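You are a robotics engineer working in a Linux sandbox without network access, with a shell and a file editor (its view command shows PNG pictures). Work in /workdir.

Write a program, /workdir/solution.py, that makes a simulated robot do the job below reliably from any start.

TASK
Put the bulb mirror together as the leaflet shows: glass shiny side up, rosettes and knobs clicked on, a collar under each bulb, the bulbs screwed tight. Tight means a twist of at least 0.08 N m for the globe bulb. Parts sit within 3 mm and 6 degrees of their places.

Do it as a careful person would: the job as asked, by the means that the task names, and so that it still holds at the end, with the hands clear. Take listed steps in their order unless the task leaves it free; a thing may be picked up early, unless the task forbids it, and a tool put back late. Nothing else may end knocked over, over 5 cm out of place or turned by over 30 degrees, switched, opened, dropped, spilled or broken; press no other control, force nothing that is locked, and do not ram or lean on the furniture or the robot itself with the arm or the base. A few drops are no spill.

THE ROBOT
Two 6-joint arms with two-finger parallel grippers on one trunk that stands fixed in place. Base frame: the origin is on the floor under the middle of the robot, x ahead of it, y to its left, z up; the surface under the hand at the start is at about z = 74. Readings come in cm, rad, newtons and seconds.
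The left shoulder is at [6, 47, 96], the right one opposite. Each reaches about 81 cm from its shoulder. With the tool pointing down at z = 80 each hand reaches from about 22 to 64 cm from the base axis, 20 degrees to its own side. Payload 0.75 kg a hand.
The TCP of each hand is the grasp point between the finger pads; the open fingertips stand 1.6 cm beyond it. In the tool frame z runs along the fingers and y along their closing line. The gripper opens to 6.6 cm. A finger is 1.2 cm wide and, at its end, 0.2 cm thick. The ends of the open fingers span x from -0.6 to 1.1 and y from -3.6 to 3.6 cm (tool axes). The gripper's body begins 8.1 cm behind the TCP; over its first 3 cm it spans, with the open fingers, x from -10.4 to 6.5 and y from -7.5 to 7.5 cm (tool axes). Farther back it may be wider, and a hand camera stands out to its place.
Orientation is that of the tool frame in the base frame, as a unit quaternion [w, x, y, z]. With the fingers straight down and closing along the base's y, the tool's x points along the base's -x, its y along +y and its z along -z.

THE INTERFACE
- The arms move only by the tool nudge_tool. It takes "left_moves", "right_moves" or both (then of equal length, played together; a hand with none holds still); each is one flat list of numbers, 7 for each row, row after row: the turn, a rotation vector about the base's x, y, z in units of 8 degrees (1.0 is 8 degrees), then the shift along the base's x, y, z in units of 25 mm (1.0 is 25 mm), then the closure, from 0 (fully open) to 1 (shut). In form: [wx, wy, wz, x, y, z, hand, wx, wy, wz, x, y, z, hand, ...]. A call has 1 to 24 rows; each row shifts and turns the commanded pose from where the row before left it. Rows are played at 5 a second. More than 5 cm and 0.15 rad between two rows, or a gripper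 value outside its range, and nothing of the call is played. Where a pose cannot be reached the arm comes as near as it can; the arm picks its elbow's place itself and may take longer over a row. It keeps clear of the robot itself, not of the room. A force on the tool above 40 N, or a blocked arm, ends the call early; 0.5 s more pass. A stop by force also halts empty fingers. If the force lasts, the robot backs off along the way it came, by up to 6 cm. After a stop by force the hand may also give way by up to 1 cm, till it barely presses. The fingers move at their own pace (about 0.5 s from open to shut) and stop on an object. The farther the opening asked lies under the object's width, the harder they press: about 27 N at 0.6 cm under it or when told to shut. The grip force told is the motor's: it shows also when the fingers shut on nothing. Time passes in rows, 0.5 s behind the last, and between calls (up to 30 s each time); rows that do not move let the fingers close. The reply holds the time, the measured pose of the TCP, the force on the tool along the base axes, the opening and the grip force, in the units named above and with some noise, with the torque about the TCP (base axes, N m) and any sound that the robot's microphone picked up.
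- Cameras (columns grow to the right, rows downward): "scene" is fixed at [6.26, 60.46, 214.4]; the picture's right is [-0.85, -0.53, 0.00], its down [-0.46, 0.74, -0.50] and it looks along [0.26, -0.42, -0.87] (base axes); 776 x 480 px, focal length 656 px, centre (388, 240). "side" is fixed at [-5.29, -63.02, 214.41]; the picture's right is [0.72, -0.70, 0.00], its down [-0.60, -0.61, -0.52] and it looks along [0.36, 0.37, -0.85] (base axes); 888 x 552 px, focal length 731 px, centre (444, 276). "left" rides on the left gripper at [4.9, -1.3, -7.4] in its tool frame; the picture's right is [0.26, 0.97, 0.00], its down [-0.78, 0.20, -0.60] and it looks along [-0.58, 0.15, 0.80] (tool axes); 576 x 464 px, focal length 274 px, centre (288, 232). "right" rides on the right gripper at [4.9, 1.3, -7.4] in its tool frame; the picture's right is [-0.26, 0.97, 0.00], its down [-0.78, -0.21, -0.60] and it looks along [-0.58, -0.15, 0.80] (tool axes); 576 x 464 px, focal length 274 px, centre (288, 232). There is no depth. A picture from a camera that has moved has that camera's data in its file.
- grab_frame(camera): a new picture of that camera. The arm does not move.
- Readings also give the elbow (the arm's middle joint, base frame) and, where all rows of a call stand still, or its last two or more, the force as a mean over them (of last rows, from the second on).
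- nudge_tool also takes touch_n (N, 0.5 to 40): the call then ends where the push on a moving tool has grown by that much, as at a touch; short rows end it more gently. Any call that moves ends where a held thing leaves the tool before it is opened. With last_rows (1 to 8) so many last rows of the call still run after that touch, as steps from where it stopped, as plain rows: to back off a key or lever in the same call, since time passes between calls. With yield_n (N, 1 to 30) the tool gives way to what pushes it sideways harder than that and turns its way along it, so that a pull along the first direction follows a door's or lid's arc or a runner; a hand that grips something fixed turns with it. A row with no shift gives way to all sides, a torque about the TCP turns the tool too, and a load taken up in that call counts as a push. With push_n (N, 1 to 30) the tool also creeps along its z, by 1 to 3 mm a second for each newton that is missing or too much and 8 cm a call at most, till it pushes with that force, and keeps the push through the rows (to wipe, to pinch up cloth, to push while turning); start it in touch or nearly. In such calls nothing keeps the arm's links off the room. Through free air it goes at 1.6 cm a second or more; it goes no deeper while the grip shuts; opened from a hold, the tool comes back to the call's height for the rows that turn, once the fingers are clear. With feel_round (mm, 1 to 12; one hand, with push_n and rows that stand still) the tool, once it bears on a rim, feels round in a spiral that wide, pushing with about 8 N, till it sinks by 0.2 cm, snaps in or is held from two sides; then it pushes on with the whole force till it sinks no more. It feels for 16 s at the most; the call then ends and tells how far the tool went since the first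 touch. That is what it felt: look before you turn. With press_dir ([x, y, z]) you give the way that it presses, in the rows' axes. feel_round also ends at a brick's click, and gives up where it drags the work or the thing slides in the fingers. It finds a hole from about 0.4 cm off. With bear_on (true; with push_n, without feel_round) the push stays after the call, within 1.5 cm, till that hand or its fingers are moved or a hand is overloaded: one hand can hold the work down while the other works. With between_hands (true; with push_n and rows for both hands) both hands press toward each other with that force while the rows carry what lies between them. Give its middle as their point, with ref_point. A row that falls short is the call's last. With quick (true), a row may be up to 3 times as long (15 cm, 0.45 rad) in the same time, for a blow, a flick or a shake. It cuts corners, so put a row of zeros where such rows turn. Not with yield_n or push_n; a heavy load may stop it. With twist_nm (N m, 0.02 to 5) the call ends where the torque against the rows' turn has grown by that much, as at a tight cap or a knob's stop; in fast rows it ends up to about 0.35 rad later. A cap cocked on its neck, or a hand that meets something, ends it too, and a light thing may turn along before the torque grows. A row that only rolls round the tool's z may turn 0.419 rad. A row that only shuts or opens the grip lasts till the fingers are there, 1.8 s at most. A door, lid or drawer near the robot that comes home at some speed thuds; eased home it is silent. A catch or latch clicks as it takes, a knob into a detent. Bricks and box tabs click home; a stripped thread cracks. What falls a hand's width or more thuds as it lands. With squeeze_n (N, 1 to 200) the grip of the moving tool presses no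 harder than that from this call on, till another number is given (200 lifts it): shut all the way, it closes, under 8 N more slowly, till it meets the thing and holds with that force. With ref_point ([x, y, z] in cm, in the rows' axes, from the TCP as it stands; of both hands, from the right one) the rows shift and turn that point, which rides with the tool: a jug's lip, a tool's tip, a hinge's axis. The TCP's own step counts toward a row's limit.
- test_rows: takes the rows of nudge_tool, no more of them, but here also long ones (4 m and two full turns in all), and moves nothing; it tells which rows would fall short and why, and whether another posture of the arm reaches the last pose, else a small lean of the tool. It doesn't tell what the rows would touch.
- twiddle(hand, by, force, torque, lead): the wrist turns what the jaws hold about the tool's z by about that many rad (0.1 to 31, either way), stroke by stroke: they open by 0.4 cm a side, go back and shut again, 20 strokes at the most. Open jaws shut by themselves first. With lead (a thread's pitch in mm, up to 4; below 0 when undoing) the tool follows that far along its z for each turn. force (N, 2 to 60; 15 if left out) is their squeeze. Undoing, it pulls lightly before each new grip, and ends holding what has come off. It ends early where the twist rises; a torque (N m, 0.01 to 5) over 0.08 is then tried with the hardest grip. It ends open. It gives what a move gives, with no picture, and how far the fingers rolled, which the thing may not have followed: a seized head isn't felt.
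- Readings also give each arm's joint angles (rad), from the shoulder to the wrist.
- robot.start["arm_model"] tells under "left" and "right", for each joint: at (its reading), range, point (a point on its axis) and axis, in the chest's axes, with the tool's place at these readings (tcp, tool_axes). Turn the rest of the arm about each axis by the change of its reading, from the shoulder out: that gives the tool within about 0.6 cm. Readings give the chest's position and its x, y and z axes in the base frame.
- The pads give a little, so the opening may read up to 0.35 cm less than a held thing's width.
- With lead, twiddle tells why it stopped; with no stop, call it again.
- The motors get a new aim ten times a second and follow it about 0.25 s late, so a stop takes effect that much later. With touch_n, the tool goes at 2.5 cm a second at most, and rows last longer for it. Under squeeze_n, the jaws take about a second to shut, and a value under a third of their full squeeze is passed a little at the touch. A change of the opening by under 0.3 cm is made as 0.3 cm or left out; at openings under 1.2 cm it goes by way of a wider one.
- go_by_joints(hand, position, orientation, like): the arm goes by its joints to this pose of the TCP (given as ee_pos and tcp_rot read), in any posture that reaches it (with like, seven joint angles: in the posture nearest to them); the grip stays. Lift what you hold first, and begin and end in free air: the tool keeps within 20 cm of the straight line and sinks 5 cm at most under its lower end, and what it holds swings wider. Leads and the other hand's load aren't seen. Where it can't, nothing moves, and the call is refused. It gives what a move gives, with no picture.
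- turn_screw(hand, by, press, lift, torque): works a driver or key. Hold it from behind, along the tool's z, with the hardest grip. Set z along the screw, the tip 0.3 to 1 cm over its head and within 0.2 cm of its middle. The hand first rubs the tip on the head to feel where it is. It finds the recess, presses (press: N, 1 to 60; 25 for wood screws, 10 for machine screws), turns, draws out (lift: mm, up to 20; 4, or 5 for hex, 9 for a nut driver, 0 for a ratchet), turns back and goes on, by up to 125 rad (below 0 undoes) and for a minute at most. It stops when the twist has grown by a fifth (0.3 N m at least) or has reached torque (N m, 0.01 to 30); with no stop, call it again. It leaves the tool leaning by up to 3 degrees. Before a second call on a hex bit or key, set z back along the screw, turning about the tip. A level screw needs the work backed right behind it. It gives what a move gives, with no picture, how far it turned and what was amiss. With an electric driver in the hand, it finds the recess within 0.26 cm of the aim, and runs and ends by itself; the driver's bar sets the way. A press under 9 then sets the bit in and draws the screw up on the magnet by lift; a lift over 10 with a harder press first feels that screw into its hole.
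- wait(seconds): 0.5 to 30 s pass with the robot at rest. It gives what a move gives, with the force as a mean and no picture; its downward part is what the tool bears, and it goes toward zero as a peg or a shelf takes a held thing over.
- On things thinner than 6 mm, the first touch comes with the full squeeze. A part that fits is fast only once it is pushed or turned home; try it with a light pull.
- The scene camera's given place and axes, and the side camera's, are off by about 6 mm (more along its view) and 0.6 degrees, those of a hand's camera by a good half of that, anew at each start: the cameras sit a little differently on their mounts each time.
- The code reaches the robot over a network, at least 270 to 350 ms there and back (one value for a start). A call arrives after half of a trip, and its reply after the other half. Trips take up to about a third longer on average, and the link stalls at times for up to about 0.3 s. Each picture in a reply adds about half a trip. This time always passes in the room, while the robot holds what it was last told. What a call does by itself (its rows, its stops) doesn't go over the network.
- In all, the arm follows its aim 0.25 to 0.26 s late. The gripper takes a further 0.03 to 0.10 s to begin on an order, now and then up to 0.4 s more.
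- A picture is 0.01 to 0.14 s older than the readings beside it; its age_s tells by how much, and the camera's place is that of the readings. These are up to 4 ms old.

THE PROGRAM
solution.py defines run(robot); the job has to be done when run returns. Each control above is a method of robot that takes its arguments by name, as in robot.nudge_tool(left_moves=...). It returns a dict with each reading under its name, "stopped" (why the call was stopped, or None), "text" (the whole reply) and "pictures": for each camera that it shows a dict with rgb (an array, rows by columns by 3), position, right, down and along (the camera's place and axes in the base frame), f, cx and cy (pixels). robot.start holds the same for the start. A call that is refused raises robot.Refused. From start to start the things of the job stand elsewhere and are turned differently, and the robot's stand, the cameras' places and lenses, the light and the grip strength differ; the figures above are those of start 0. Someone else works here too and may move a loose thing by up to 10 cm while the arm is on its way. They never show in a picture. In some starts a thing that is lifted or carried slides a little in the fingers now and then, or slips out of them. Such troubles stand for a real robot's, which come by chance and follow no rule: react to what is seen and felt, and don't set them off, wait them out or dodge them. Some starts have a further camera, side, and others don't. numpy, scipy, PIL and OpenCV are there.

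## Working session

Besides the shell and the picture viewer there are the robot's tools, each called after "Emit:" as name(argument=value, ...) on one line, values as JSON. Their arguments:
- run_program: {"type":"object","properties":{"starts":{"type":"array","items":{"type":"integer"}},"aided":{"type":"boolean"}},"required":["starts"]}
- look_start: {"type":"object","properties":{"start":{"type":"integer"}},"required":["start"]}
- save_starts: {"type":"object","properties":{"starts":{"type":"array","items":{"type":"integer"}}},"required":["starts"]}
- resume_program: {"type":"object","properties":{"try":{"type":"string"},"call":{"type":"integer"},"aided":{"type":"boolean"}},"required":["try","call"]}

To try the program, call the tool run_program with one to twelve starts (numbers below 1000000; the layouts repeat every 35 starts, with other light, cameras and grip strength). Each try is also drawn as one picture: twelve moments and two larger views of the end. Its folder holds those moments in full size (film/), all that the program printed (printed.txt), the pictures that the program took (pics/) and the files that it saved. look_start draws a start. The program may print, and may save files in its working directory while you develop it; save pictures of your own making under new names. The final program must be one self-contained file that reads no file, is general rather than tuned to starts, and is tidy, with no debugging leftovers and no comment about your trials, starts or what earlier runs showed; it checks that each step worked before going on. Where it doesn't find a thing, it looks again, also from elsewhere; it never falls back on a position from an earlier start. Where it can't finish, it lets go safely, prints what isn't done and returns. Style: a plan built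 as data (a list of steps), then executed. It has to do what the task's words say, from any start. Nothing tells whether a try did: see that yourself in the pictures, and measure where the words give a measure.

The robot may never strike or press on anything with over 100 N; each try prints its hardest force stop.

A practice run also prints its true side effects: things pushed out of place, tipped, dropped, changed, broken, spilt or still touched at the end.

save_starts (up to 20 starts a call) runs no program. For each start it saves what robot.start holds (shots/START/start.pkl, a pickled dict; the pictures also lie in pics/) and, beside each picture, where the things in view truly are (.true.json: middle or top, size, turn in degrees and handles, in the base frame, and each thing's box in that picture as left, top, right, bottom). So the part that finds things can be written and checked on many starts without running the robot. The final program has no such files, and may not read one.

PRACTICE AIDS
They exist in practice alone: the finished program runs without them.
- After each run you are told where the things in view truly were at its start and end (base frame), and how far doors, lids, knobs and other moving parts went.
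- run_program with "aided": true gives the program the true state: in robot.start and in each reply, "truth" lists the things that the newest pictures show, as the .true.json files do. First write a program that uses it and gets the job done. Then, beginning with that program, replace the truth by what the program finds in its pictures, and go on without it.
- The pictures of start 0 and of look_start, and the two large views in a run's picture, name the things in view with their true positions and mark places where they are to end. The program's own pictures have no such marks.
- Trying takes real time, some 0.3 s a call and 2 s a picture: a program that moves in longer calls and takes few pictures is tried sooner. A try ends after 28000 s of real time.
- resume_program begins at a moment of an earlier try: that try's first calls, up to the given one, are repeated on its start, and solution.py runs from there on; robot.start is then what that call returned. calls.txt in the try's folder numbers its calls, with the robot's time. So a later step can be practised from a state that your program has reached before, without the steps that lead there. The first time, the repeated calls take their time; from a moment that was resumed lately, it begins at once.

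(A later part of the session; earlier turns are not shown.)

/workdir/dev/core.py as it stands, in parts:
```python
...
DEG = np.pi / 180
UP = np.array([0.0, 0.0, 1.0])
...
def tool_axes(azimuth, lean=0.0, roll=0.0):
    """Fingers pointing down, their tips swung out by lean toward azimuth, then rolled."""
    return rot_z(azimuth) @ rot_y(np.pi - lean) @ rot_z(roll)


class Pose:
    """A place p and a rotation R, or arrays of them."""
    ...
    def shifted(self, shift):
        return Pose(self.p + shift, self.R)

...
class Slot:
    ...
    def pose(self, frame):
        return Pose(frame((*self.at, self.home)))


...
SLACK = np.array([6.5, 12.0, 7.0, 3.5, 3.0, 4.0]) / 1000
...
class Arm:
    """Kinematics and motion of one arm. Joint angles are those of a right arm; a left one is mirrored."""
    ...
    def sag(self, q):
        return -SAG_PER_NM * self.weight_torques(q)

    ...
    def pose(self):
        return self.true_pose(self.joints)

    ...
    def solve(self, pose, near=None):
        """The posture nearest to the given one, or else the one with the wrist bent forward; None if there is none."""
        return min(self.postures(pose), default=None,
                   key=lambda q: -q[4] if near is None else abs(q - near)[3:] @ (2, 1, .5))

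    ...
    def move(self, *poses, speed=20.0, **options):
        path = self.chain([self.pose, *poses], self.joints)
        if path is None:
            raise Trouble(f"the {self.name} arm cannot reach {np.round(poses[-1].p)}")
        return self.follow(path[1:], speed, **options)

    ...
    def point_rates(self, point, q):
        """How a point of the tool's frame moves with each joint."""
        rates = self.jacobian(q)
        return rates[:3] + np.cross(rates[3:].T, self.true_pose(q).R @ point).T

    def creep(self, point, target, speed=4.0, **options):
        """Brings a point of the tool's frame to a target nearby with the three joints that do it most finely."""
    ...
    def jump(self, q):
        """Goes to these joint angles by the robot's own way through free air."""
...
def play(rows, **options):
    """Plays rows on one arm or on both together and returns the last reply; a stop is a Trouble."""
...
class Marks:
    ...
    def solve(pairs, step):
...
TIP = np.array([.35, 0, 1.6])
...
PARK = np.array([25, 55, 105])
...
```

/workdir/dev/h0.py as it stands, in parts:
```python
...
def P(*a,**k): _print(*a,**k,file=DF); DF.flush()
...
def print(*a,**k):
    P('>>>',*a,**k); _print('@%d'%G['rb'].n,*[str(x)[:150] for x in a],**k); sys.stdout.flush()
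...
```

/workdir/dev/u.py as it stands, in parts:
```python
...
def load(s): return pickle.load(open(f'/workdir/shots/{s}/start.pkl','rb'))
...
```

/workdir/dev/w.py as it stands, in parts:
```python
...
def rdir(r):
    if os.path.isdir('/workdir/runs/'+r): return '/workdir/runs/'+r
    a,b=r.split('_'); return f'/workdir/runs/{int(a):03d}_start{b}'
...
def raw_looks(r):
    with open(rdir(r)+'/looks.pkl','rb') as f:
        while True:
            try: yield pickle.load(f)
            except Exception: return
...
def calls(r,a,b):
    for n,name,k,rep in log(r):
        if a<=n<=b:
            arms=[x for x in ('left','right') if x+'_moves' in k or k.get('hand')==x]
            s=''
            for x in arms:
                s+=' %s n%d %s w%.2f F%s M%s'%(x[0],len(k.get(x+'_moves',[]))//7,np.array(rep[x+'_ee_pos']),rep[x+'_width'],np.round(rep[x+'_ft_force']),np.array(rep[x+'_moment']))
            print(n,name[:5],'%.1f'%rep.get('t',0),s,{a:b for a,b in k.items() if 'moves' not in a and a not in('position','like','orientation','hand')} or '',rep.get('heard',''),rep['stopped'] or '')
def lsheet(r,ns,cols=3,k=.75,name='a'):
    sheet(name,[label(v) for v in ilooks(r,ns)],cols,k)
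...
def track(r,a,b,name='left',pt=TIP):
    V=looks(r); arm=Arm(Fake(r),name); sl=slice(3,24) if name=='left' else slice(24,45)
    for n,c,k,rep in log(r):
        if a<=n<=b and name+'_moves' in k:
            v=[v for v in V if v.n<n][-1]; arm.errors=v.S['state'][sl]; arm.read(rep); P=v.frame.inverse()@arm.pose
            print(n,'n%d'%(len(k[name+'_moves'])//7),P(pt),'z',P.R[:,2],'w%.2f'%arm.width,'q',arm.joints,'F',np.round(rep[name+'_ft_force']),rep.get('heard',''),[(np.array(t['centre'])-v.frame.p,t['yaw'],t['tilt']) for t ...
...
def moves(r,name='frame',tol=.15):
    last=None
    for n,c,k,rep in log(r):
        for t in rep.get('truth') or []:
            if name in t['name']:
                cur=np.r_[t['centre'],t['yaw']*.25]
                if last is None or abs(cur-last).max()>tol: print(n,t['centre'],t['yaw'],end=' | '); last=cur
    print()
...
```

Emit:
run_program(starts=[44,49,53,48], aided=true)

```text
start 44: the program ran to its end; ended at 808 s after 410 calls; force stops 0; side effects: none; picture: runs/031_start44/film.png
truly, at the start (base frame, cm): bulb mirror frame middle [42.6, 4.0, 76.8], turned -89.0 degrees; square looking glass middle [51.0, 36.6, 76.8], turned -91.0 degrees; bulb collar middle [40.8, -20.9, 75.9], turned -90.0 degrees; bulb collar middle [40.8, -27.5, 75.9], turned -90.0 degrees; bulb collar middle [42.4, -38.3, 75.7], turned 115.0 degrees; bulb collar middle [31.0, -18.6, 75.9], turned 19.0 degrees; bulb collar middle [33.8, -27.5, 75.9], turned -90.0 degrees; bulb collar middle [35.1, -37.3, 75.9], turned -103.0 degrees; globe bulb middle [64.2, -22.0, 75.7], turned -169.0 degrees; globe bulb middle [56.8, -27.5, 78.6], turned -90.0 degrees; globe bulb middle [59.6, -39.4, 75.7], turned 162.0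 degrees; globe bulb middle [49.8, -20.9, 78.6], turned -90.0 degrees; globe bulb middle [49.8, -27.5, 78.6], turned -90.0 degrees; globe bulb middle [49.8, -34.1, 78.6], turned -90.0 degrees; corner rosette middle [38.0, 44.8, 75.5], turned -91.0 degrees; corner rosette middle [37.9, 39.5, 75.5], turned -91.0 degrees
truly, at the end (base frame, cm): bulb mirror frame middle [42.6, 4.0, 76.8], turned -89.0 degrees; square looking glass middle [45.2, 4.1, 78.6], turned -89.0 degrees; bulb collar middle [54.0, -10.5, 78.3], turned -34.0 degrees; bulb collar middle [53.2, 19.1, 78.3], turned -40.0 degrees; bulb collar middle [36.3, 18.6, 78.3], turned -167.0 degrees; bulb collar middle [44.8, 18.9, 78.3], turned 48.0 degrees; bulb collar middle [45.5, -10.8, 78.3], turned -80.0 degrees; bulb collar middle [37.0, -10.9, 78.3], turned -53.0 degrees; globe bulb middle [64.2, -22.0, 75.7], turned -169.0 degrees; globe bulb middle [56.8, -27.5, 78.6], turned -90.0 degrees; globe bulb middle [59.6, -39.4, 75.7], turned 162.0 degrees; globe bulb middle [49.8, -20.9, 78.6], turned -90.0 degrees; globe bulb middle [49.8, -27.5, 78.6], turned -90.0 degrees; globe bulb middle [49.8, -34.1, 78.6], turned -90.0 degrees; corner rosette middle [35.3, -6.3, 79.5], turned 129.0 degrees; corner rosette middle [55.4, -5.8, 79.5], turned -12.0 degrees
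@199 sits_in no
@410 left [] cpu 43

start 49: the program ran to its end; ended at 772 s after 410 calls; force stops 0; side effects: none; picture: runs/031_start49/film.png
truly, at the start (base frame, cm): bulb mirror frame middle [45.9, 0.1, 76.8], turned -89.0 degrees; square looking glass middle [50.5, 31.3, 76.8], turned -90.0 degrees; bulb collar middle [39.5, -26.0, 75.9], turned -91.0 degrees; bulb collar middle [39.4, -32.6, 75.9], turned -91.0 degrees; bulb collar middle [39.3, -39.2, 75.9], turned -91.0 degrees; bulb collar middle [32.5, -25.9, 75.9], turned -91.0 degrees; bulb collar middle [32.4, -32.5, 75.9], turned -91.0 degrees; bulb collar middle [28.9, -43.4, 75.6], turned -152.0 degrees; globe bulb middle [67.6, -35.4, 75.7], turned 16.0 degrees; globe bulb middle [50.2, -21.4, 76.0], turned 145.0 degrees; globe bulb middle [69.4, -23.4, 75.7], turned 67.0 degrees; globe bulb middle [44.9, -28.2, 76.5], turned -113.0 degrees; globe bulb middle [48.4, -32.7, 78.6], turned -91.0 degrees; globe bulb middle [48.3, -39.3, 78.6], turned -91.0 degrees; corner rosette middle [39.6, 40.7, 75.5], turned 96.0 degrees; corner rosette middle [34.6, 40.5, 75.5], turned -121.0 degrees
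truly, at the end (base frame, cm): bulb mirror frame middle [45.9, 0.1, 76.8], turned -89.0 degrees; square looking glass middle [48.4, 0.2, 78.6], turned -89.0 degrees; bulb collar middle [57.2, -14.5, 78.3], turned -31.0 degrees; bulb collar middle [48.8, -14.6, 78.3], turned -71.0 degrees; bulb collar middle [48.2, 14.9, 78.3], turned -21.0 degrees; bulb collar middle [56.7, 15.1, 78.3], turned -42.0 degrees; bulb collar middle [39.6, 14.8, 78.3], turned -72.0 degrees; bulb collar middle [40.2, -14.8, 78.3], turned -80.0 degrees; globe bulb middle [67.6, -35.4, 75.7], turned 16.0 degrees; globe bulb middle [50.2, -21.4, 76.0], turned 145.0 degrees; globe bulb middle [69.4, -23.4, 75.7], turned 67.0 degrees; globe bulb middle [45.0, -28.1, 76.5], turned -113.0 degrees; globe bulb middle [48.4, -32.7, 78.6], turned -91.0 degrees; globe bulb middle [48.3, -39.3, 78.6], turned -91.0 degrees; corner rosette middle [58.7, -9.7, 79.5], turned 87.0 degrees; corner rosette middle [38.5, -10.1, 79.5], turned 77.0 degrees
@173 set_in rosette False 
@410 left [] cpu 42

start 53: the program ran to its end; ended at 815 s after 400 calls; force stops 0; side effects: none; picture: runs/031_start53/film.png
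truly, at the start (base frame, cm): bulb mirror frame middle [41.0, 15.4, 76.8], turned -89.0 degrees; square looking glass middle [50.1, 46.6, 76.8], turned -88.0 degrees; bulb collar middle [38.9, -7.7, 75.9], turned 70.0 degrees; bulb collar middle [40.4, -16.6, 75.9], turned -88.0 degrees; bulb collar middle [40.5, -23.2, 75.9], turned -88.0 degrees; bulb collar middle [28.9, -7.2, 75.7], turned -72.0 degrees; bulb collar middle [33.4, -16.7, 75.9], turned -88.0 degrees; bulb collar middle [31.9, -27.8, 75.7], turned 28.0 degrees; globe bulb middle [69.8, -14.1, 75.7], turned -20.0 degrees; globe bulb middle [56.4, -16.1, 78.6], turned -88.0 degrees; globe bulb middle [65.3, -26.1, 75.7], turned -149.0 degrees; globe bulb middle [49.2, -9.7, 78.6], turned -88.0 degrees; globe bulb middle [49.4, -16.3, 78.6], turned -88.0 degrees; globe bulb middle [49.5, -22.9, 78.6], turned -88.0 degrees; corner rosette middle [36.7, 54.1, 75.5], turned -88.0 degrees; corner rosette middle [36.9, 48.8, 75.5], turned -88.0 degrees
truly, at the end (base frame, cm): bulb mirror frame middle [37.2, 20.2, 77.2], turned -70.0 degrees; square looking glass middle [39.5, 21.0, 79.0], turned -70.0 degrees; bulb collar middle [38.9, -7.7, 75.9], turned 70.0 degrees; bulb collar middle [40.4, -16.6, 75.9], turned -88.0 degrees; bulb collar middle [40.5, -23.2, 75.9], turned -88.0 degrees; bulb collar middle [28.9, -7.2, 75.7], turned -72.0 degrees; bulb collar middle [33.4, -16.7, 75.9], turned -88.0 degrees; bulb collar middle [31.9, -27.8, 75.7], turned 28.0 degrees; globe bulb middle [69.8, -14.1, 75.7], turned -20.0 degrees; globe bulb middle [56.4, -16.1, 78.6], turned -88.0 degrees; globe bulb middle [65.3, -26.1, 75.7], turned -149.0 degrees; globe bulb middle [49.2, -9.7, 78.6], turned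 -88.0 degrees; globe bulb middle [49.4, -16.3, 78.6], turned -88.0 degrees; globe bulb middle [49.5, -22.9, 78.6], turned -88.0 degrees; corner rosette middle [45.6, 33.8, 80.2], turned 143.0 degrees; corner rosette middle [36.4, 50.1, 75.5], turned 91.0 degrees
@122 set_in rosette False 
@170 set_in rosette False 
@185 set_in rosette False 
@199 set_in rosette False 
@215 set_in rosette False 
@218 set the rosette at (12.6, -10.1): the rosette does not go into its place
@265 set_in rosette False 
@276 set_in rosette False 
@290 set_in rosette False 
@301 set_in rosette False 
@304 set the rosette at (12.6, -10.1): the rosette does not go into its place
@384 sits_in no
@385 set the rosette at (12.6, -10.1): the left arm cannot reach [53. 15. 84.]
@400 left [7, 8, 9, 10, 11, 12, 13, 14, 15, 16, 17, 18] cpu 43

start 48: the program ran to its end; ended at 1125 s after 537 calls; force stops 0; side effects: none; picture: runs/031_start48/film.png
truly, at the start (base frame, cm): bulb mirror frame middle [45.0, -5.7, 76.8], turned -90.0 degrees; square looking glass middle [53.8, 27.0, 76.8], turned -91.0 degrees; bulb collar middle [41.5, -28.1, 75.9], turned 113.0 degrees; bulb collar middle [40.8, -37.5, 75.9], turned -90.0 degrees; bulb collar middle [39.4, -43.9, 75.9], turned 134.0 degrees; bulb collar middle [33.8, -30.9, 75.9], turned -90.0 degrees; bulb collar middle [33.8, -37.5, 75.9], turned -90.0 degrees; bulb collar middle [30.9, -48.3, 75.7], turned -41.0 degrees; globe bulb middle [56.8, -30.9, 78.6], turned -90.0 degrees; globe bulb middle [68.1, -48.5, 75.7], turned -28.0 degrees; globe bulb middle [71.3, -44.6, 75.7], turned 142.0 degrees; globe bulb middle [49.8, -30.9, 78.6], turned -90.0 degrees; globe bulb middle [49.8, -37.5, 78.6], turned -90.0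 degrees; globe bulb middle [49.8, -44.1, 78.6], turned -90.0 degrees; corner rosette middle [40.9, 35.2, 75.5], turned -91.0 degrees; corner rosette middle [40.8, 29.9, 75.5], turned -91.0 degrees
truly, at the end (base frame, cm): bulb mirror frame middle [44.9, -5.8, 76.8], turned -90.0 degrees; square looking glass middle [47.4, -5.7, 78.6], turned -90.0 degrees; bulb collar middle [56.0, -20.6, 78.3], turned -158.0 degrees; bulb collar middle [55.9, 9.1, 78.3], turned -30.0 degrees; bulb collar middle [47.5, -20.5, 78.3], turned 154.0 degrees; bulb collar middle [38.9, 8.9, 78.3], turned 21.0 degrees; bulb collar middle [39.1, -20.7, 78.3], turned -38.0 degrees; bulb collar middle [47.4, 9.0, 78.3], turned 128.0 degrees; globe bulb middle [56.8, -30.9, 78.6], turned -90.0 degrees; globe bulb middle [68.1, -48.5, 75.7], turned -28.0 degrees; globe bulb middle [71.3, -44.6, 75.7], turned 142.0 degrees; globe bulb middle [49.8, -30.9, 78.6], turned -90.0 degrees; globe bulb middle [49.8, -37.5, 78.6], turned -90.0 degrees; globe bulb middle [49.8, -44.1, 78.6], turned -90.0 degrees; corner rosette middle [37.3, 4.2, 79.5], turned -72.0 degrees; corner rosette middle [57.6, -15.8, 79.5], turned -131.0 degrees
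@141 set the rosette at (12.6, -10.1): the fingers did not close on the rosette
@238 sits_in no
@241 set the rosette at (-7.6, -10.1): the rosette cannot be set down as it is held
@305 set the rosette at (-7.6, -10.1): no rosette is within reach
@428 set the collar at (2.5, 14.8): the collar is not at its place
@537 left [] cpu 65
```

```bash
cd /workdir; f() { sed 's/it sank and bears again, or is*/SB/g; s/  */ /g' | cut -c1-230; }; for s in 53; do echo == $s; sed -n '/^#5 /,$p' runs/031_start$s/detail.txt | f; done; for s in 44 49 48; do echo == $s; grep "^   in" runs/031_start$s/detail.txt | sed 's/L\[[^]]*\]/L/g' | f; done; cd dev; python3 -c "
from w import *
moves('31_53')"
```

```text
== 53
#5 call 102 t 209 set the rosette at (12.6, 10.1)
 hop left [37.5 54. 75.5] m0.97 lean -5 tw 0 open 4.2 -> goal cost 0.3 @102
 m0.92 again [ 0.3 -0.2 0.4] 0 truth[3 1 1] t0
 load 0.93 [0.21 0.01 0.98] lean -5 y 0 truth[2 0 1] t4
 load 0.84 [0.24 0.01 0.91] lean -4 y 0 reg truth[1 0 1] t1
 load 0.85 [0.23 0.01 0.93] lean -4 y -0 reg truth[1 0 1] t1
 in c[-0.6 0.2 7.8] c[0.9 0.8 8.4] d[3.4 1. 8.9] d[2.8 1.5 8.8] F[6.4 3.4 0.2] SB F 4.9 
>>> set_in rosette False 
 load 0.83 [0.17 0.01 0.47] lean -20 y -0 reg truth[0 0 1] t42
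 load 0.73 [0.15 0.01 0.39] lean -11 y 0 reg truth[ 0 -1 2] t26
 load 0.61 [0.22 0.01 0.47] lean -17 y -0 reg truth[1 0 2] t35
 in c[ 1.9 -0.4 11.6] d[1.5 1.6 4.7] F[1.9 1.8 2.3] L[1.9 1.7 2.1] L[ 1.3 1.6 -1.9] F 8.6 snap
 regs --+++++ cpu 3
#7 call 138 t 292 set the rosette at (12.6, -10.1)
 hop left [37.9 43.4 75.5] m0.98 lean 25 tw 0 open 4.2 -> goal cost 1.4 @138
 m0.93 again [-3.1 11.3 -0.3] 0 
 closer rosette [37.5 44.5 75.4] m0.00 -> [37.5 44.6 75.5] m1.00
 hop left [37.7 48.7 75.5] m0.95 lean 20 tw 0 open 4.2 -> goal cost 1.4 @145
 m1.00 again [-2.5 12.1 0.6] 0 
 closer rosette [37.4 49.9 75.5] m0.00 -> [37.4 49.9 75.5] m1.00
 hop left [37.5 44.6 75.5] m1.00 lean 20 tw 0 open 4.2 -> goal cost 1.4 @151
 m0.98 again [ 0.1 -0.5 0.2] 0 
 load 0.88 [0.28 0.01 1.29] lean 20 y -0 
 load 0.76 [0.36 0.01 1.29] lean 23 y -0 
 load 0.83 [0.34 0.01 1.37] lean 23 y 0 
 in c[ 2.7 -0.7 11.7] c[0.7 1.6 9.2] c[ 1.3 -1.6 11.8] d[ 0.4 -2.4 9.2] d[-0.5 -2. 5. ] F[ 5.5 -12. -34.8] SB F -0.7 
>>> set_in rosette False 
 load 0.79 [0.35 0. 1.31] lean 23 y 0 
 load 0.87 [ 0.35 -0. 1.29] lean 22 y 0 
 load 0.86 [0.35 0. 1.28] lean 21 y 0 
 in c[ 2.2 0.3 10.1] c[ 0. -1.5 9.9] d[-2.4 -0.5 1.6] L[-6.6 2.6 -9.5] L[ -8.1 3.7 -15. ] L[ -8.3 3.8 -15.7] L[ -8. 3.6 -16.1] F 10.5 
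>>> set_in rosette False 
 load 0.84 [0.33 0.01 1.31] lean 24 y -0 
 load 0.76 [0.32 0.01 1.36] lean 25 y -1 
 load 0.75 [0.33 0.01 1.35] lean 25 y -1 
 in c[ 1.6 -0.1 10.9] d[-0.1 -0.3 2.1] L[-1.5 0.1 -3.5] L[ -4.3 3.1 -12.2] L[ -6.3 3.7 -16.2] L[ -6. 3.5 -16.4] F 8.6 
>>> set_in rosette False 
 load 0.75 [0.33 0.01 1.34] lean 26 y -1 
 load 0.75 [0.34 0. 1.33] lean 27 y -1 
 load 0.78 [0.33 0.01 1.34] lean 26 y -1 
 in c[-0.2 -2.2 11.1] c[ 3. -1.9 12.3] c[-1.2 1.4 6.5] d[-5.3 2.7 -1. ] L[-6.7 3.4 -7.5] L[ -9.5 5.1 -14.1] L[ -9.3 5.2 -15.5] L[ -9.5 5.2 -16. ] F 9.7 
>>> set_in rosette False 
 load 0.79 [0.34 0.01 1.32] lean 27 y -1 
>>> set the rosette at (12.6, -10.1): the rosette does not go into its place
 load 0.77 [0.38 0.01 1.26] lean 27 y -1 
 regs -----------------------+-++ cpu 8
#7 call 248 t 482 set the rosette at (12.6, -10.1)
 hop left [30.3 0.1 77.9] m1.00 lean 5 tw 0 open 4.2 -> goal cost 0.5 @248
 m0.93 again [-0.6 0.2 0.5] 0 
 load 0.87 [0.24 0. 1.07] lean 8 y -0 reg 
 load 0.82 [ 0.26 -0.01 1.06] lean 9 y -0 reg 
 load 0.85 [ 0.26 -0.01 1.07] lean 9 y -0 reg 
 in c[ 1. -1.3 10.5] d[ 1.8 -2.7 9.9] d[ 2.1 -3.3 9.9] F[ 6.1 -8.8 -12.8] SB F 1.6 
>>> set_in rosette False 
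 load 0.42 [ 0.27 -0. 0.5 ] lean 16 y -0 reg 
 load 0.42 [0.34 0. 0.28] lean 21 y -0 reg 
 load 0.45 [0.34 0. 0.29] lean 21 y -1 reg 
 in c[ 1.9 -1.2 10.5] d[ 1.4 -2.9 6.5] F[ 4.2 -6.8 -6.3] SB F 3.0 
>>> set_in rosette False 
 load 0.56 [ 0.2 -0. 0.01] lean 3 y -1 reg 
 load 0.57 [0.19 0. 0.06] lean -1 y -1 reg 
 load 0.56 [0.21 0. 0.05] lean -1 y -1 reg 
 in c[ 4. -4.7 14.1] c[ 3. -3.5 14. ] c[ 0.9 -0.7 13.9] d[-0.9 2.1 10.4] d[-1. 2.3 10.3] F[ 6.6 -4.5 -5.4] SB F 0.4 
>>> set_in rosette False 
 load 0.34 [-0.43 -0.07 -0.37] lean 10 y -1 reg 
 load 0.39 [-0.42 -0.07 -0.34] lean 10 y -1 reg 
 load 0.56 [-0.83 -0.04 -0.4 ] lean 35 y -4 reg 
 in d[ 2.2 -2.2 12.5] d[ 2.6 -2.5 11.9] F[ 6.9 -5.6 6.2] F 11.2 
>>> set_in rosette False 
 load 0.52 [-1.24 -0.01 -0.34] lean 40 y -5 
>>> set the rosette at (12.6, -10.1): the rosette does not go into its place
 closer rosette [31.6 38.8 75.3] t8 a88 m0.66 -> [31.6 38.8 75.5] m1.00
 search rosette ['[37.2 50.1 75.5] m0.98', '[31.6 38.8 75.5] m1.00']
 regs +++++++++++++-+++-+-++-+--++-+-+-+-- cpu 14
#7 call 363 t 742 set the rosette at (12.6, -10.1)
 hop left [37.2 50.1 75.5] m0.98 lean 5 tw 0 open 4.2 -> goal cost 0.8 @363
 m0.93 again [-0.2 0. 0.8] 0 truth[2 1 1] t0
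 load 0.95 [ 0.52 -0. 1.08] lean 5 y 0 truth[1 1 0] t4
 load 0.71 [ 0.55 -0.01 1.15] lean 8 y 0 reg truth[ 0 0 -1] t0
 load 0.72 [0.51 0. 1.22] lean 7 y 0 reg truth[ 0 -1 -2] t3
 in c[ 2. -1.8 14. ] d[ 2.5 -2.4 6. ] F[ 3.3 -4.5 -2.3] SB L[ 3.4 -4.4 -2.4] L[ 3.3 -4.3 -2.3] L[ 3.4 -4.2 -2.4] L[ 3.3 -4. -2.7] F 14.2 
 load 0.70 [0.62 0.01 0.68] lean 49 y 1 reg truth[-1 -1 -3] t38
>>> sits_in no
>>> set the rosette at (12.6, -10.1): the left arm cannot reach [53. 15. 84.]
#end call 385
 load 0.81 [0.65 0. 0.61] lean 49 y 1 truth[1 1 0] t4
>>> left [7, 8, 9, 10, 11, 12, 13, 14, 15, 16, 17, 18] cpu 43
== 44
 in c[ 1.9 -2. 11.2] c[-0.2 -0.9 9. ] d[-1.3 0.2 6. ] F[ 0.7 -0.6 0.3] SB L L L F 11.9 snap
 in d[-0.7 0.3 5.8] F[ 1. -0. -2.] SB F 3.2 snap
 in c[ 0.7 -0.6 9.9] d[ 1.9 -2.4 8.3] F[ 2.7 -3.1 1.9] SB L L L L F 12.2 
 in c[ 0.9 -2.5 11. ] d[ 0.1 -1. 6. ] F[-1.1 0.4 -0.4] SB F -1.5 snap
 in d[-0.9 1.1 2.3] L L F 12.0 snap
 in c[ 0. -0.1 25.5] c[ 0.5 -0.1 25.3] d[-1. 0.5 16.6] c[-0.1 -0.3 0.2] F 3.6 
 in d[-1.5 -1.3 17.5] c[-0.1 0.5 2.1] L F 6.0 
 in c[ 2.3 -0.2 23.8] c[ 0.8 -2.8 25.2] c[ 1. -0.6 26.2] d[-0.4 1.3 17.6] c[-0.3 1. 1.9] F 5.3 
 in c[ 0.4 2.9 25.3] c[-0.4 1.8 24. ] c[ 0.6 0.2 25.9] d[-0.1 -0.7 15.6] c[ 0.4 -0.4 1. ] F 4.0 
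 in c[ 1.8 -2.3 26.4] d[ 2.2 -2. 22.1] F[ 0.1 -0.1 0.4] SB F 3.2 
 in c[ 2.4 -1.7 24.5] c[ 0.4 1.7 24.7] d[-0.3 0.8 17.1] c[0.2 1.6 1.1] F 5.1 
== 49
 in d[-0.7 -0.1 4. ] c[-0.1 -0.3 0.9] L L F 12.5 snap
 in c[ 2.8 -0.1 11.5] c[-1.5 1.2 7.2] c[ 1.5 -1.4 7.8] d[ 3.1 -1.8 7.5] F[8.3 3.6 1.4] : SB F 2.4 
 in d[-0.7 -0.1 7.3] F[0.7 2. 0.6] : SB F 2.2 snap
 in c[ 3.8 -1.1 11. ] c[ 1. -1.6 9.9] d[-0.9 0.4 2.6] c[-0.8 0.1 2.1] L F 12.4 snap
 in c[ 1. -2.8 12.4] c[ 1.4 -1.7 11.6] d[-0.7 0.9 1.4] L L L F 13.6 snap
 in d[-0.7 1.2 20.1] F[ 0.3 -0.2 -0.8] SB F 2.3 
 in c[ 1.8 1.7 26.1] d[ 1.3 0.7 18.1] c[ 1. 0.8 -0.5] F 2.2 
 in c[ 1.7 -0.8 25. ] d[-1. -0.4 17.4] c[-0.5 -0.7 -0.1] F 5.6 
 in c[ 2.3 1.2 26.8] d[ 1.6 0.4 21.2] F[1.1 0.5 0.8] : SB F 2.4 
 in c[ 0.4 -3.8 26.9] c[ 3.2 0.2 25.6] c[-0.5 -2.6 25.2] d[-2.1 0.1 17.3] c[-2. -0.1 0.4] F 3.3 
 in c[ 2.1 2. 26.6] d[ 2.7 0.8 21.2] F[ 1.1 0.4 -1.7] : SB F 3.7 
== 48
 in d[0.9 0.9 5.8] F[ 0.5 -0.7 -0.9] SB F 4.8 snap
 in c[-0. 0.4 9.8] d[0.7 0.8 6.3] F[ 1. 0.4 -0.7] : SB F 3.4 snap
 in c[ 1.4 -1.4 10.5] d[ 1.7 -1.9 8.7] d[ 1.9 -2. 8.6] F[-0.2 0.1 1. ] SB F 0.7 snap
 in c[ 0.4 -2.3 11.3] d[ 1.2 -1.8 6.3] F[ 1.6 -4.5 0.4] SB L L L L F 16.2 
 in c[ 1.2 -1.2 25.4] d[ 1.8 -2. 20.1] F[ 0.9 -0.4 0.2] SB F 0.2 
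 in c[ 4.1 -1.2 26.1] c[-0.3 2. 25. ] c[ 2.1 -0.4 25.8] d[ 2.5 -0.2 21.2] F[ 0.9 -0.9 -0.8] : SB F 2.3 
 in c[ 2. 0.6 26.3] d[ 3.6 -0.2 22.4] F[0.6 0.1 0.9] : SB F 2.1 
 in c[ 2.8 1.2 27.3] d[ 3.2 0.8 22.4] F[0. 0. 2.1] : SB L F 4.6 
 in c[ 1.1 2.2 28.2] d[ 1.1 1.9 21.7] F[ 0.6 0.3 -4.3] F 2.2 
 in c[ 1.4 1.3 25.3] d[ 0.7 -0.1 21.2] F[ 0.7 -1.7 0.7] F 7.9 
1 [41.0, 15.4, 76.8] -89.0 | 138 [40.4, 15.8, 76.8] -87.0 | 139 [37.4, 20.1, 77.2] -71.0 | 303 [37.1, 20.2, 77.2] -70.0 | 
```

```bash
cd /workdir/dev; python3 -c "
from w import *
calls('31_53',128,141)
track('31_53',128,141)
lsheet('31_53',(121,125,127,129,131,140),3,.6); print([L['n'] for L in raw_looks('31_53') if 110<L['n']<145])" | cut -c1-200
```

```text
128 nudge 262.7  l n3 [53.68 26.05 81.48] w2.80 F[-5.  2.  1.] M[ 0.01 -0.02  0.02]   
129 grab_ 0.0  {'camera': 'left'}  
130 nudge 264.9  l n3 [53.69 25.48 81.21] w2.80 F[ 1. -0.  2.] M[-0.01  0.04 -0.02]   
131 nudge 266.2  l n2 [53.81 25.72 81.18] w2.80 F[-1.  0.  1.] M[-0.01  0.05 -0.03]   
132 nudge 267.7  l n3 [53.78 25.92 80.5 ] w2.80 F[-3. -1.  4.] M[0.02 0.   0.01]   
133 nudge 285.1  l n3 [53.82 25.93 80.25] w2.78 F[ 2. -1. 10.] M[ 0.05 -0.03  0.02] {'feel_round': 4, 'push_n': 10, 'press_dir': [0, 0, -1]}  
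134 nudge 286.4  l n2 [53.81 25.93 80.23] w2.78 F[ 2. -2. 11.] M[ 0.03 -0.04 -0.03]   
135 nudge 287.7  l n2 [53.76 25.92 79.83] w2.80 F[ 6. -2.  9.] M[ 0.01 -0.11  0.04]  snap 
136 nudge 288.9  l n2 [53.78 25.9  79.79] w2.78 F[-1.  1.  5.] M[-0.07 -0.15 -0.07]   
137 nudge 290.4  l n3 [53.56 26.01 79.34] w4.19 F[0. 0. 1.] M[0.01 0.02 0.07] {'squeeze_n': 200}  
138 nudge 292.5  l n6 [51.96 26.99 79.74] w4.25 F[ 11.  -2. -18.] M[0.06 0.16 0.1 ]   
139 nudge 296.5  l n12 [37.33 45.13 83.58] w4.19 F[-0.  1.  1.] M[-0.02  0.03  0.01]   
140 grab_ 0.0  {'camera': 'left'}  
141 nudge 300.2  l n11 [33.46 45.91 86.26] w6.59 F[ 3.  0. -1.] M[-0.03  0.07 -0.03]   
128 n3 [12.93 10.62 79.88] z [ 0.12  0.15 -0.98] w2.80 q [-0.51  0.75  1.26  0.27  1.14  1.69] F [-5.  2.  1.]  
130 n3 [12.95 10.16 79.6 ] z [ 0.19  0.22 -0.96] w2.80 q [-0.55  0.76  1.29  0.38  1.12  1.6 ] F [ 1. -0.  2.]  
131 n2 [13.07 10.41 79.57] z [ 0.19  0.23 -0.96] w2.80 q [-0.55  0.76  1.29  0.39  1.12  1.59] F [-1.  0.  1.]  
132 n3 [13.02 10.62 78.88] z [ 0.18  0.23 -0.96] w2.80 q [-0.55  0.77  1.28  0.39  1.12  1.59] F [-3. -1.  4.]  
133 n3 [13.07 10.64 78.64] z [ 0.19  0.23 -0.95] w2.78 q [-0.55  0.77  1.29  0.4   1.1   1.58] F [ 2. -1. 10.]  
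134 n2 [13.07 10.63 78.62] z [ 0.2   0.23 -0.95] w2.78 q [-0.55  0.77  1.3   0.4   1.09  1.58] F [ 2. -2. 11.]  
135 n2 [13.01 10.62 78.22] z [ 0.19  0.23 -0.95] w2.80 q [-0.55  0.78  1.3   0.4   1.09  1.58] F [ 6. -2.  9.] snap 
136 n2 [13.03 10.6  78.18] z [ 0.19  0.23 -0.95] w2.78 q [-0.55  0.78  1.29  0.39  1.09  1.58] F [-1.  1.  5.]  
137 n3 [12.79 10.72 77.72] z [ 0.18  0.23 -0.96] w4.19 q [-0.55  0.79  1.3   0.39  1.09  1.58] F [0. 0. 1.]  
138 n6 [11.07 11.75 78.04] z [ 0.09  0.27 -0.96] w4.25 q [-0.54  0.78  1.3   0.36  1.19  1.61] F [ 11.  -2. -18.]  
139 n12 [-2.81 29.95 82.06] z [ 0.02 -0.41 -0.91] w4.19 q [ 0.19  0.22  2.18 -0.51  0.93  2.23] F [-0.  1.  1.]  
141 n11 [-7.22 30.68 84.7 ] z [ 0.05 -0.03 -1.  ] w6.59 q [-0.04 -0.04  2.33  0.01  0.84  0.71] F [ 3.  0. -1.]  
[112, 114, 116, 125, 127, 129, 140, 142]
```

```bash
cd /workdir/dev; cat build.py; cat > x30.py <<'E'
import pickle
def run(robot):
    rng=np.random.default_rng(0); out=[]
    for name in ('left','right'):
        arm=Arm(robot,name)
        for reach,lean in ((45,0),(60,15),(69,35)):
            c=np.array([6+reach*np.cos(.25),arm.side*(47-reach*np.sin(.25)),90.]); P=Pose(c,tool_axes(-.25*arm.side,lean*DEG))
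            arm.jump(arm.solve(P.shifted(UP*5))); arm.move(P,speed=6); c=arm.pose(TIP)
            for k in range(12):
                t=c+rng.normal(size=3)*.17; q0,c0,b0=arm.joints.copy(),arm.command.copy(),arm.bias.copy(); arm.creep(TIP,t)
                out.append(('creep',name,reach,q0,c0,b0,arm.joints.copy(),arm.command.copy(),arm.sag(arm.joints),arm.pose(TIP)-t))
            for k in range(9):
                t=c+rng.normal(size=3)*.17; q0,c0,b0=arm.joints.copy(),arm.command.copy(),arm.bias.copy(); q=q0.copy()
                q[:3]+=np.linalg.solve(arm.point_rates(TIP,q)[:,:3],t-arm.pose(TIP)); mid=q+arm.sag(q)+arm.bias
                hold=(1,1,2)[k%3]; n=(8,14,8)[k%3]; top=(2.2,2.2,1.7)[k%3]
                cmds=[mid+SLACK*a*(-1)**i*np.array([1,-1,1,1,1,1]) for i,a in enumerate(np.linspace(top,.5,n)) for _ in range(hold)]+[mid]
                rows=arm.rows(cmds); arm.command=mid; play({arm:rows}); arm.bias=arm.command-arm.joints-arm.sag(arm.joints)
                out.append(('dither%d'%(k%3),name,reach,q0,c0,b0,arm.joints.copy(),arm.command.copy(),arm.sag(arm.joints),arm.pose(TIP)-t))
        arm.jump(arm.solve(Pose(PARK*(1,arm.side,1),tool_axes(0))))
    pickle.dump(out,open('out.pkl','wb'))
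E
python3 build.py x30
```

```text
import sys,glob
parts=sorted(glob.glob('/workdir/dev/src/*.py'))
src=''.join(open(p).read() for p in parts)
open('/workdir/dev/core.py','w').write(src)
if len(sys.argv)>1 and sys.argv[1]!='final':
    src+="\n\nimport sys; sys.path.insert(0,'/workdir/dev')\nfrom lib0 import Log\nimport pickle, time\nnp.set_printoptions(precision=2,suppress=True,linewidth=170)\n"+''.join(open(f'/workdir/dev/{a}.py').read() for a in sys.argv[1:])
if len(sys.argv)>1: open('/workdir/solution.py','w').write(src)
```

Emit:
run_program(starts=[49,53], aided=true)

```text
start 49: the program ran to its end; ended at 321 s after 140 calls; force stops 0; side effects: none; picture: runs/032_start49/film.png
truly, at the start (base frame, cm): bulb mirror frame middle [45.9, 0.1, 76.8], turned -89.0 degrees; square looking glass middle [50.5, 31.3, 76.8], turned -90.0 degrees; bulb collar middle [39.5, -26.0, 75.9], turned -91.0 degrees; bulb collar middle [39.4, -32.6, 75.9], turned -91.0 degrees; bulb collar middle [39.3, -39.2, 75.9], turned -91.0 degrees; bulb collar middle [32.5, -25.9, 75.9], turned -91.0 degrees; bulb collar middle [32.4, -32.5, 75.9], turned -91.0 degrees; bulb collar middle [28.9, -43.4, 75.6], turned -152.0 degrees; globe bulb middle [67.6, -35.4, 75.7], turned 16.0 degrees; globe bulb middle [50.2, -21.4, 76.0], turned 145.0 degrees; globe bulb middle [69.4, -23.4, 75.7], turned 67.0 degrees; globe bulb middle [44.9, -28.2, 76.5], turned -113.0 degrees; globe bulb middle [48.4, -32.7, 78.6], turned -91.0 degrees; globe bulb middle [48.3, -39.3, 78.6], turned -91.0 degrees; corner rosette middle [39.6, 40.7, 75.5], turned 96.0 degrees; corner rosette middle [34.6, 40.5, 75.5], turned -121.0 degrees
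truly, at the end (base frame, cm): bulb mirror frame middle [45.9, 0.1, 76.8], turned -89.0 degrees; square looking glass middle [50.5, 31.3, 76.8], turned -90.0 degrees; bulb collar middle [39.5, -26.0, 75.9], turned -91.0 degrees; bulb collar middle [39.4, -32.6, 75.9], turned -91.0 degrees; bulb collar middle [39.3, -39.2, 75.9], turned -91.0 degrees; bulb collar middle [32.5, -25.9, 75.9], turned -91.0 degrees; bulb collar middle [32.4, -32.5, 75.9], turned -91.0 degrees; bulb collar middle [28.9, -43.4, 75.6], turned -152.0 degrees; globe bulb middle [67.6, -35.4, 75.7], turned 16.0 degrees; globe bulb middle [50.2, -21.4, 76.0], turned 145.0 degrees; globe bulb middle [69.4, -23.4, 75.7], turned 67.0 degrees; globe bulb middle [44.9, -28.2, 76.5], turned -113.0 degrees; globe bulb middle [48.4, -32.7, 78.6], turned -91.0 degrees; globe bulb middle [48.3, -39.3, 78.6], turned -91.0 degrees; corner rosette middle [39.6, 40.7, 75.5], turned 96.0 degrees; corner rosette middle [34.6, 40.5, 75.5], turned -121.0 degrees

start 53: the program ran to its end; ended at 323 s after 140 calls; force stops 0; side effects: none; picture: runs/032_start53/film.png
truly, at the start (base frame, cm): bulb mirror frame middle [41.0, 15.4, 76.8], turned -89.0 degrees; square looking glass middle [50.1, 46.6, 76.8], turned -88.0 degrees; bulb collar middle [38.9, -7.7, 75.9], turned 70.0 degrees; bulb collar middle [40.4, -16.6, 75.9], turned -88.0 degrees; bulb collar middle [40.5, -23.2, 75.9], turned -88.0 degrees; bulb collar middle [28.9, -7.2, 75.7], turned -72.0 degrees; bulb collar middle [33.4, -16.7, 75.9], turned -88.0 degrees; bulb collar middle [31.9, -27.8, 75.7], turned 28.0 degrees; globe bulb middle [69.8, -14.1, 75.7], turned -20.0 degrees; globe bulb middle [56.4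, -16.1, 78.6], turned -88.0 degrees; globe bulb middle [65.3, -26.1, 75.7], turned -149.0 degrees; globe bulb middle [49.2, -9.7, 78.6], turned -88.0 degrees; globe bulb middle [49.4, -16.3, 78.6], turned -88.0 degrees; globe bulb middle [49.5, -22.9, 78.6], turned -88.0 degrees; corner rosette middle [36.7, 54.1, 75.5], turned -88.0 degrees; corner rosette middle [36.9, 48.8, 75.5], turned -88.0 degrees
truly, at the end (base frame, cm): bulb mirror frame middle [41.0, 15.4, 76.8], turned -89.0 degrees; square looking glass middle [50.1, 46.6, 76.8], turned -88.0 degrees; bulb collar middle [38.9, -7.7, 75.9], turned 70.0 degrees; bulb collar middle [40.4, -16.6, 75.9], turned -88.0 degrees; bulb collar middle [40.5, -23.2, 75.9], turned -88.0 degrees; bulb collar middle [28.9, -7.2, 75.7], turned -72.0 degrees; bulb collar middle [33.4, -16.7, 75.9], turned -88.0 degrees; bulb collar middle [31.9, -27.8, 75.7], turned 28.0 degrees; globe bulb middle [69.8, -14.1, 75.7], turned -20.0 degrees; globe bulb middle [56.4, -16.1, 78.6], turned -88.0 degrees; globe bulb middle [65.3, -26.1, 75.7], turned -149.0 degrees; globe bulb middle [49.2, -9.7, 78.6], turned -88.0 degrees; globe bulb middle [49.4, -16.3, 78.6], turned -88.0 degrees; globe bulb middle [49.5, -22.9, 78.6], turned -88.0 degrees; corner rosette middle [36.7, 54.1, 75.5], turned -88.0 degrees; corner rosette middle [36.9, 48.8, 75.5], turned -88.0 degrees
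```

```bash
cd /workdir/dev; cat > q25.py <<'E'
from w import *
np.set_printoptions(precision=1,suppress=True,linewidth=200)
A=[]
for r in ('32_49','32_53'):
    O=pickle.load(open(rdir(r)+'/out.pkl','rb')); A+=O
for kind in ('creep','dither0','dither1','dither2'):
    for reach in (45,60,69):
        E=np.array([o[9]*10 for o in A if o[0]==kind and o[2]==reach]); dq=np.array([(o[6]-o[3])*1000 for o in A if o[0]==kind and o[2]==reach])
        print(kind,reach,len(E),'rms',np.sqrt((E**2).mean(0)),'wrist dq rms',np.sqrt((dq[:,3:]**2).mean(0)))
for o in O[21:42]:
    print(o[0],'dc',(o[7]-o[4])*1000,'dq',(o[6]-o[3])*1000,'T',(o[7]-o[6]-o[8])*1000,'e',o[9]*10)
E
python3 q25.py
```

```text
creep 45 48 rms [0.9 1.5 1.1] wrist dq rms [2.2 4.1 2. ]
creep 60 48 rms [1.1 1.9 2.3] wrist dq rms [2.2 5.6 2.1]
creep 69 48 rms [0.9 1.4 3.5] wrist dq rms [3.8 8.2 2.9]
dither0 45 12 rms [1.  1.2 1. ] wrist dq rms [2.6 2.6 5.7]
dither0 60 12 rms [1.  1.  2.7] wrist dq rms [2.6 4.1 3. ]
dither0 69 12 rms [1.  1.4 3.2] wrist dq rms [3.  6.3 3.1]
dither1 45 12 rms [0.7 0.9 1.4] wrist dq rms [1.7 4.6 5.4]
dither1 60 12 rms [1.3 1.1 2.8] wrist dq rms [3.5 6.6 3. ]
dither1 69 12 rms [1.  1.2 4.2] wrist dq rms [3.6 7.  3.1]
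dither2 45 12 rms [1.1 0.9 1.6] wrist dq rms [2.3 4.4 3.3]
dither2 60 12 rms [0.8 1.2 2.3] wrist dq rms [2.  6.8 3.4]
dither2 69 12 rms [1.2 1.4 4.4] wrist dq rms [3.3 7.8 2.9]
creep dc [ -1.5 -27.1   6.4   0.    0.    0. ] dq [ 0.2  0.3  0.6  0.5 11.6 -0.2] T [ 4.5 -9.1  5.9 -2.2 -5.4  2.3] e [-1.6  0.3 -0.6]
creep dc [  5.5  32.8 -35.4  -0.   -0.    0. ] dq [  4.2   9.1 -22.2  -0.6  -3.9   0.7] T [ 5.7 14.7 -7.2 -1.5 -1.5  1.6] e [ 0.9 -0.4  0.4]
creep dc [-17.2 -42.1  46.1   0.    0.    0. ] dq [-7.7 -8.8 20.7 -0.9  4.7  0.2] T [ -3.8 -18.6  18.1  -0.6  -6.3   1.4] e [ 0.9 -1.6 -1.9]
creep dc [ 11.   30.1 -36.3   0.   -0.    0. ] dq [ -0.    1.9 -19.8  -0.1   1.3   0.6] T [ 7.3  9.7  1.6 -0.5 -7.5  0.8] e [-0.2 -1.6  1.9]
creep dc [ -1.4 -26.7  31.1   0.    0.    0. ] dq [-0.1 -1.3 16.6  2.9 -2.8 -3.1] T [  5.9 -15.8  16.   -3.4  -4.7   3.9] e [ 0.5 -0.1 -1.5]
creep dc [  9.6  21.1 -16.    0.   -0.    0. ] dq [ 9.4 -0.6  0.2 -1.2 -1.4  1.5] T [ 6.1  6.  -0.1 -2.2 -3.3  2.4] e [-0.2  0.5  0.2]
creep dc [-20.4   6.8  -0.2   0.    0.    0. ] dq [-10.4   3.5  -4.2   0.9   2.8   1.6] T [-4.   9.2  3.8 -3.2 -6.1  0.7] e [-0.3 -1.3  1.6]
creep dc [ 16.8 -30.8  18.1   0.    0.    0. ] dq [ 6.9 -1.2  2.8 -1.1  0.5 -1.1] T [  5.9 -20.3  19.1  -2.1  -6.7   1.8] e [ 1.   1.  -1.6]
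creep dc [-15.2  27.1 -31.7   0.   -0.    0. ] dq [ -4.4   0.8 -20.1  -3.8   4.3   1.1] T [ -4.8   6.    7.5   1.7 -10.9   0.7] e [-0.3 -1.   2.8]
creep dc [18.  -0.9 26.9  0.   0.   0. ] dq [ 9.2 -1.  29.8  0.2 -8.4  0.7] T [ 4.   6.   4.4  1.5 -2.5  0.1] e [-1.7  1.8 -3. ]
creep dc [-18.2 -29.5 -14.7   0.   -0.    0. ] dq [ -9.8  -4.6 -16.4  -0.1   0.3  -1.2] T [ -4.4 -18.9   6.2   1.6  -2.8   1.3] e [ 1.9 -2.7  3. ]
creep dc [11.6 36.2 -1.5  0.   0.   0. ] dq [ 4.3 10.3 -3.   1.5  5.5  3.6] T [ 2.9  7.1  7.8  0.1 -8.3 -2.3] e [0.  1.8 1.7]
dither0 dc [ -2.9 -24.4  16.1  -0.1   3.    2.3] dq [ -0.9 -12.1  23.9   1.6  -3.6  -3.5] T [ 0.9 -5.4 -0.  -1.6 -1.7  3.5] e [-1.6  0.8 -3.2]
dither1 dc [ -4.1   6.2 -19.5  -0.   -0.    0. ] dq [ -0.2  -2.  -19.2  -4.6   0.1   7.5] T [-3.   2.8 -0.3  3.  -1.8 -4. ] e [0.8 1.3 4.9]
dither2 dc [-2.2  3.6  9.   0.   0.   0. ] dq [-4.8  2.7 11.1  2.2 -1.4 -7.7] T [-0.3  3.8 -2.4  0.8 -0.4  3.7] e [-0.5 -1.1 -0.1]
dither0 dc [ 4.3 -1.3  7.9  0.   0.   0. ] dq [ 3.4 -1.4  7.1  0.9 -3.   3.1] T [ 0.6  3.9 -1.6 -0.2  2.6  0.6] e [ 0.7 -0.5  0.5]
dither1 dc [  1.    7.4 -15.2   0.   -0.    0. ] dq [ -1.1  11.5 -17.3  -1.6   1.5   1.4] T [ 2.7 -0.1  0.6  1.5  1.1 -0.8] e [-0.5 -1.5 -1.7]
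dither2 dc [ 1.1 -3.9 -4.2  0.  -0.   0. ] dq [ 3.9 -4.6  2.6  0.3 -6.   1.7] T [-0.   0.6 -6.2  1.1  7.1 -2.5] e [ 0.   1.8 -1.6]
dither0 dc [ 1.6 -3.   1.8  0.  -0.   0. ] dq [  1.5 -10.    1.9   2.4   4.8  -1.1] T [ 0.   7.6 -6.3 -1.3  2.3 -1.3] e [-0.4  0.5  3.9]
dither1 dc [-0.7 13.2 -6.2  0.   0.   0. ] dq [ -0.7  16.7 -16.2  -0.1   1.3  -0.7] T [ 0.1  4.2  3.7 -1.2  1.  -0.7] e [ 1.8 -0.5  1.4]
dither2 dc [-4.1 -9.  23.6  0.   0.   0. ] dq [-5.2 -3.3 25.1  0.5  2.4 -5.6] T [ 1.2 -1.5  2.2 -1.7 -1.4  5. ] e [-1.5 -0.2 -4.1]
```

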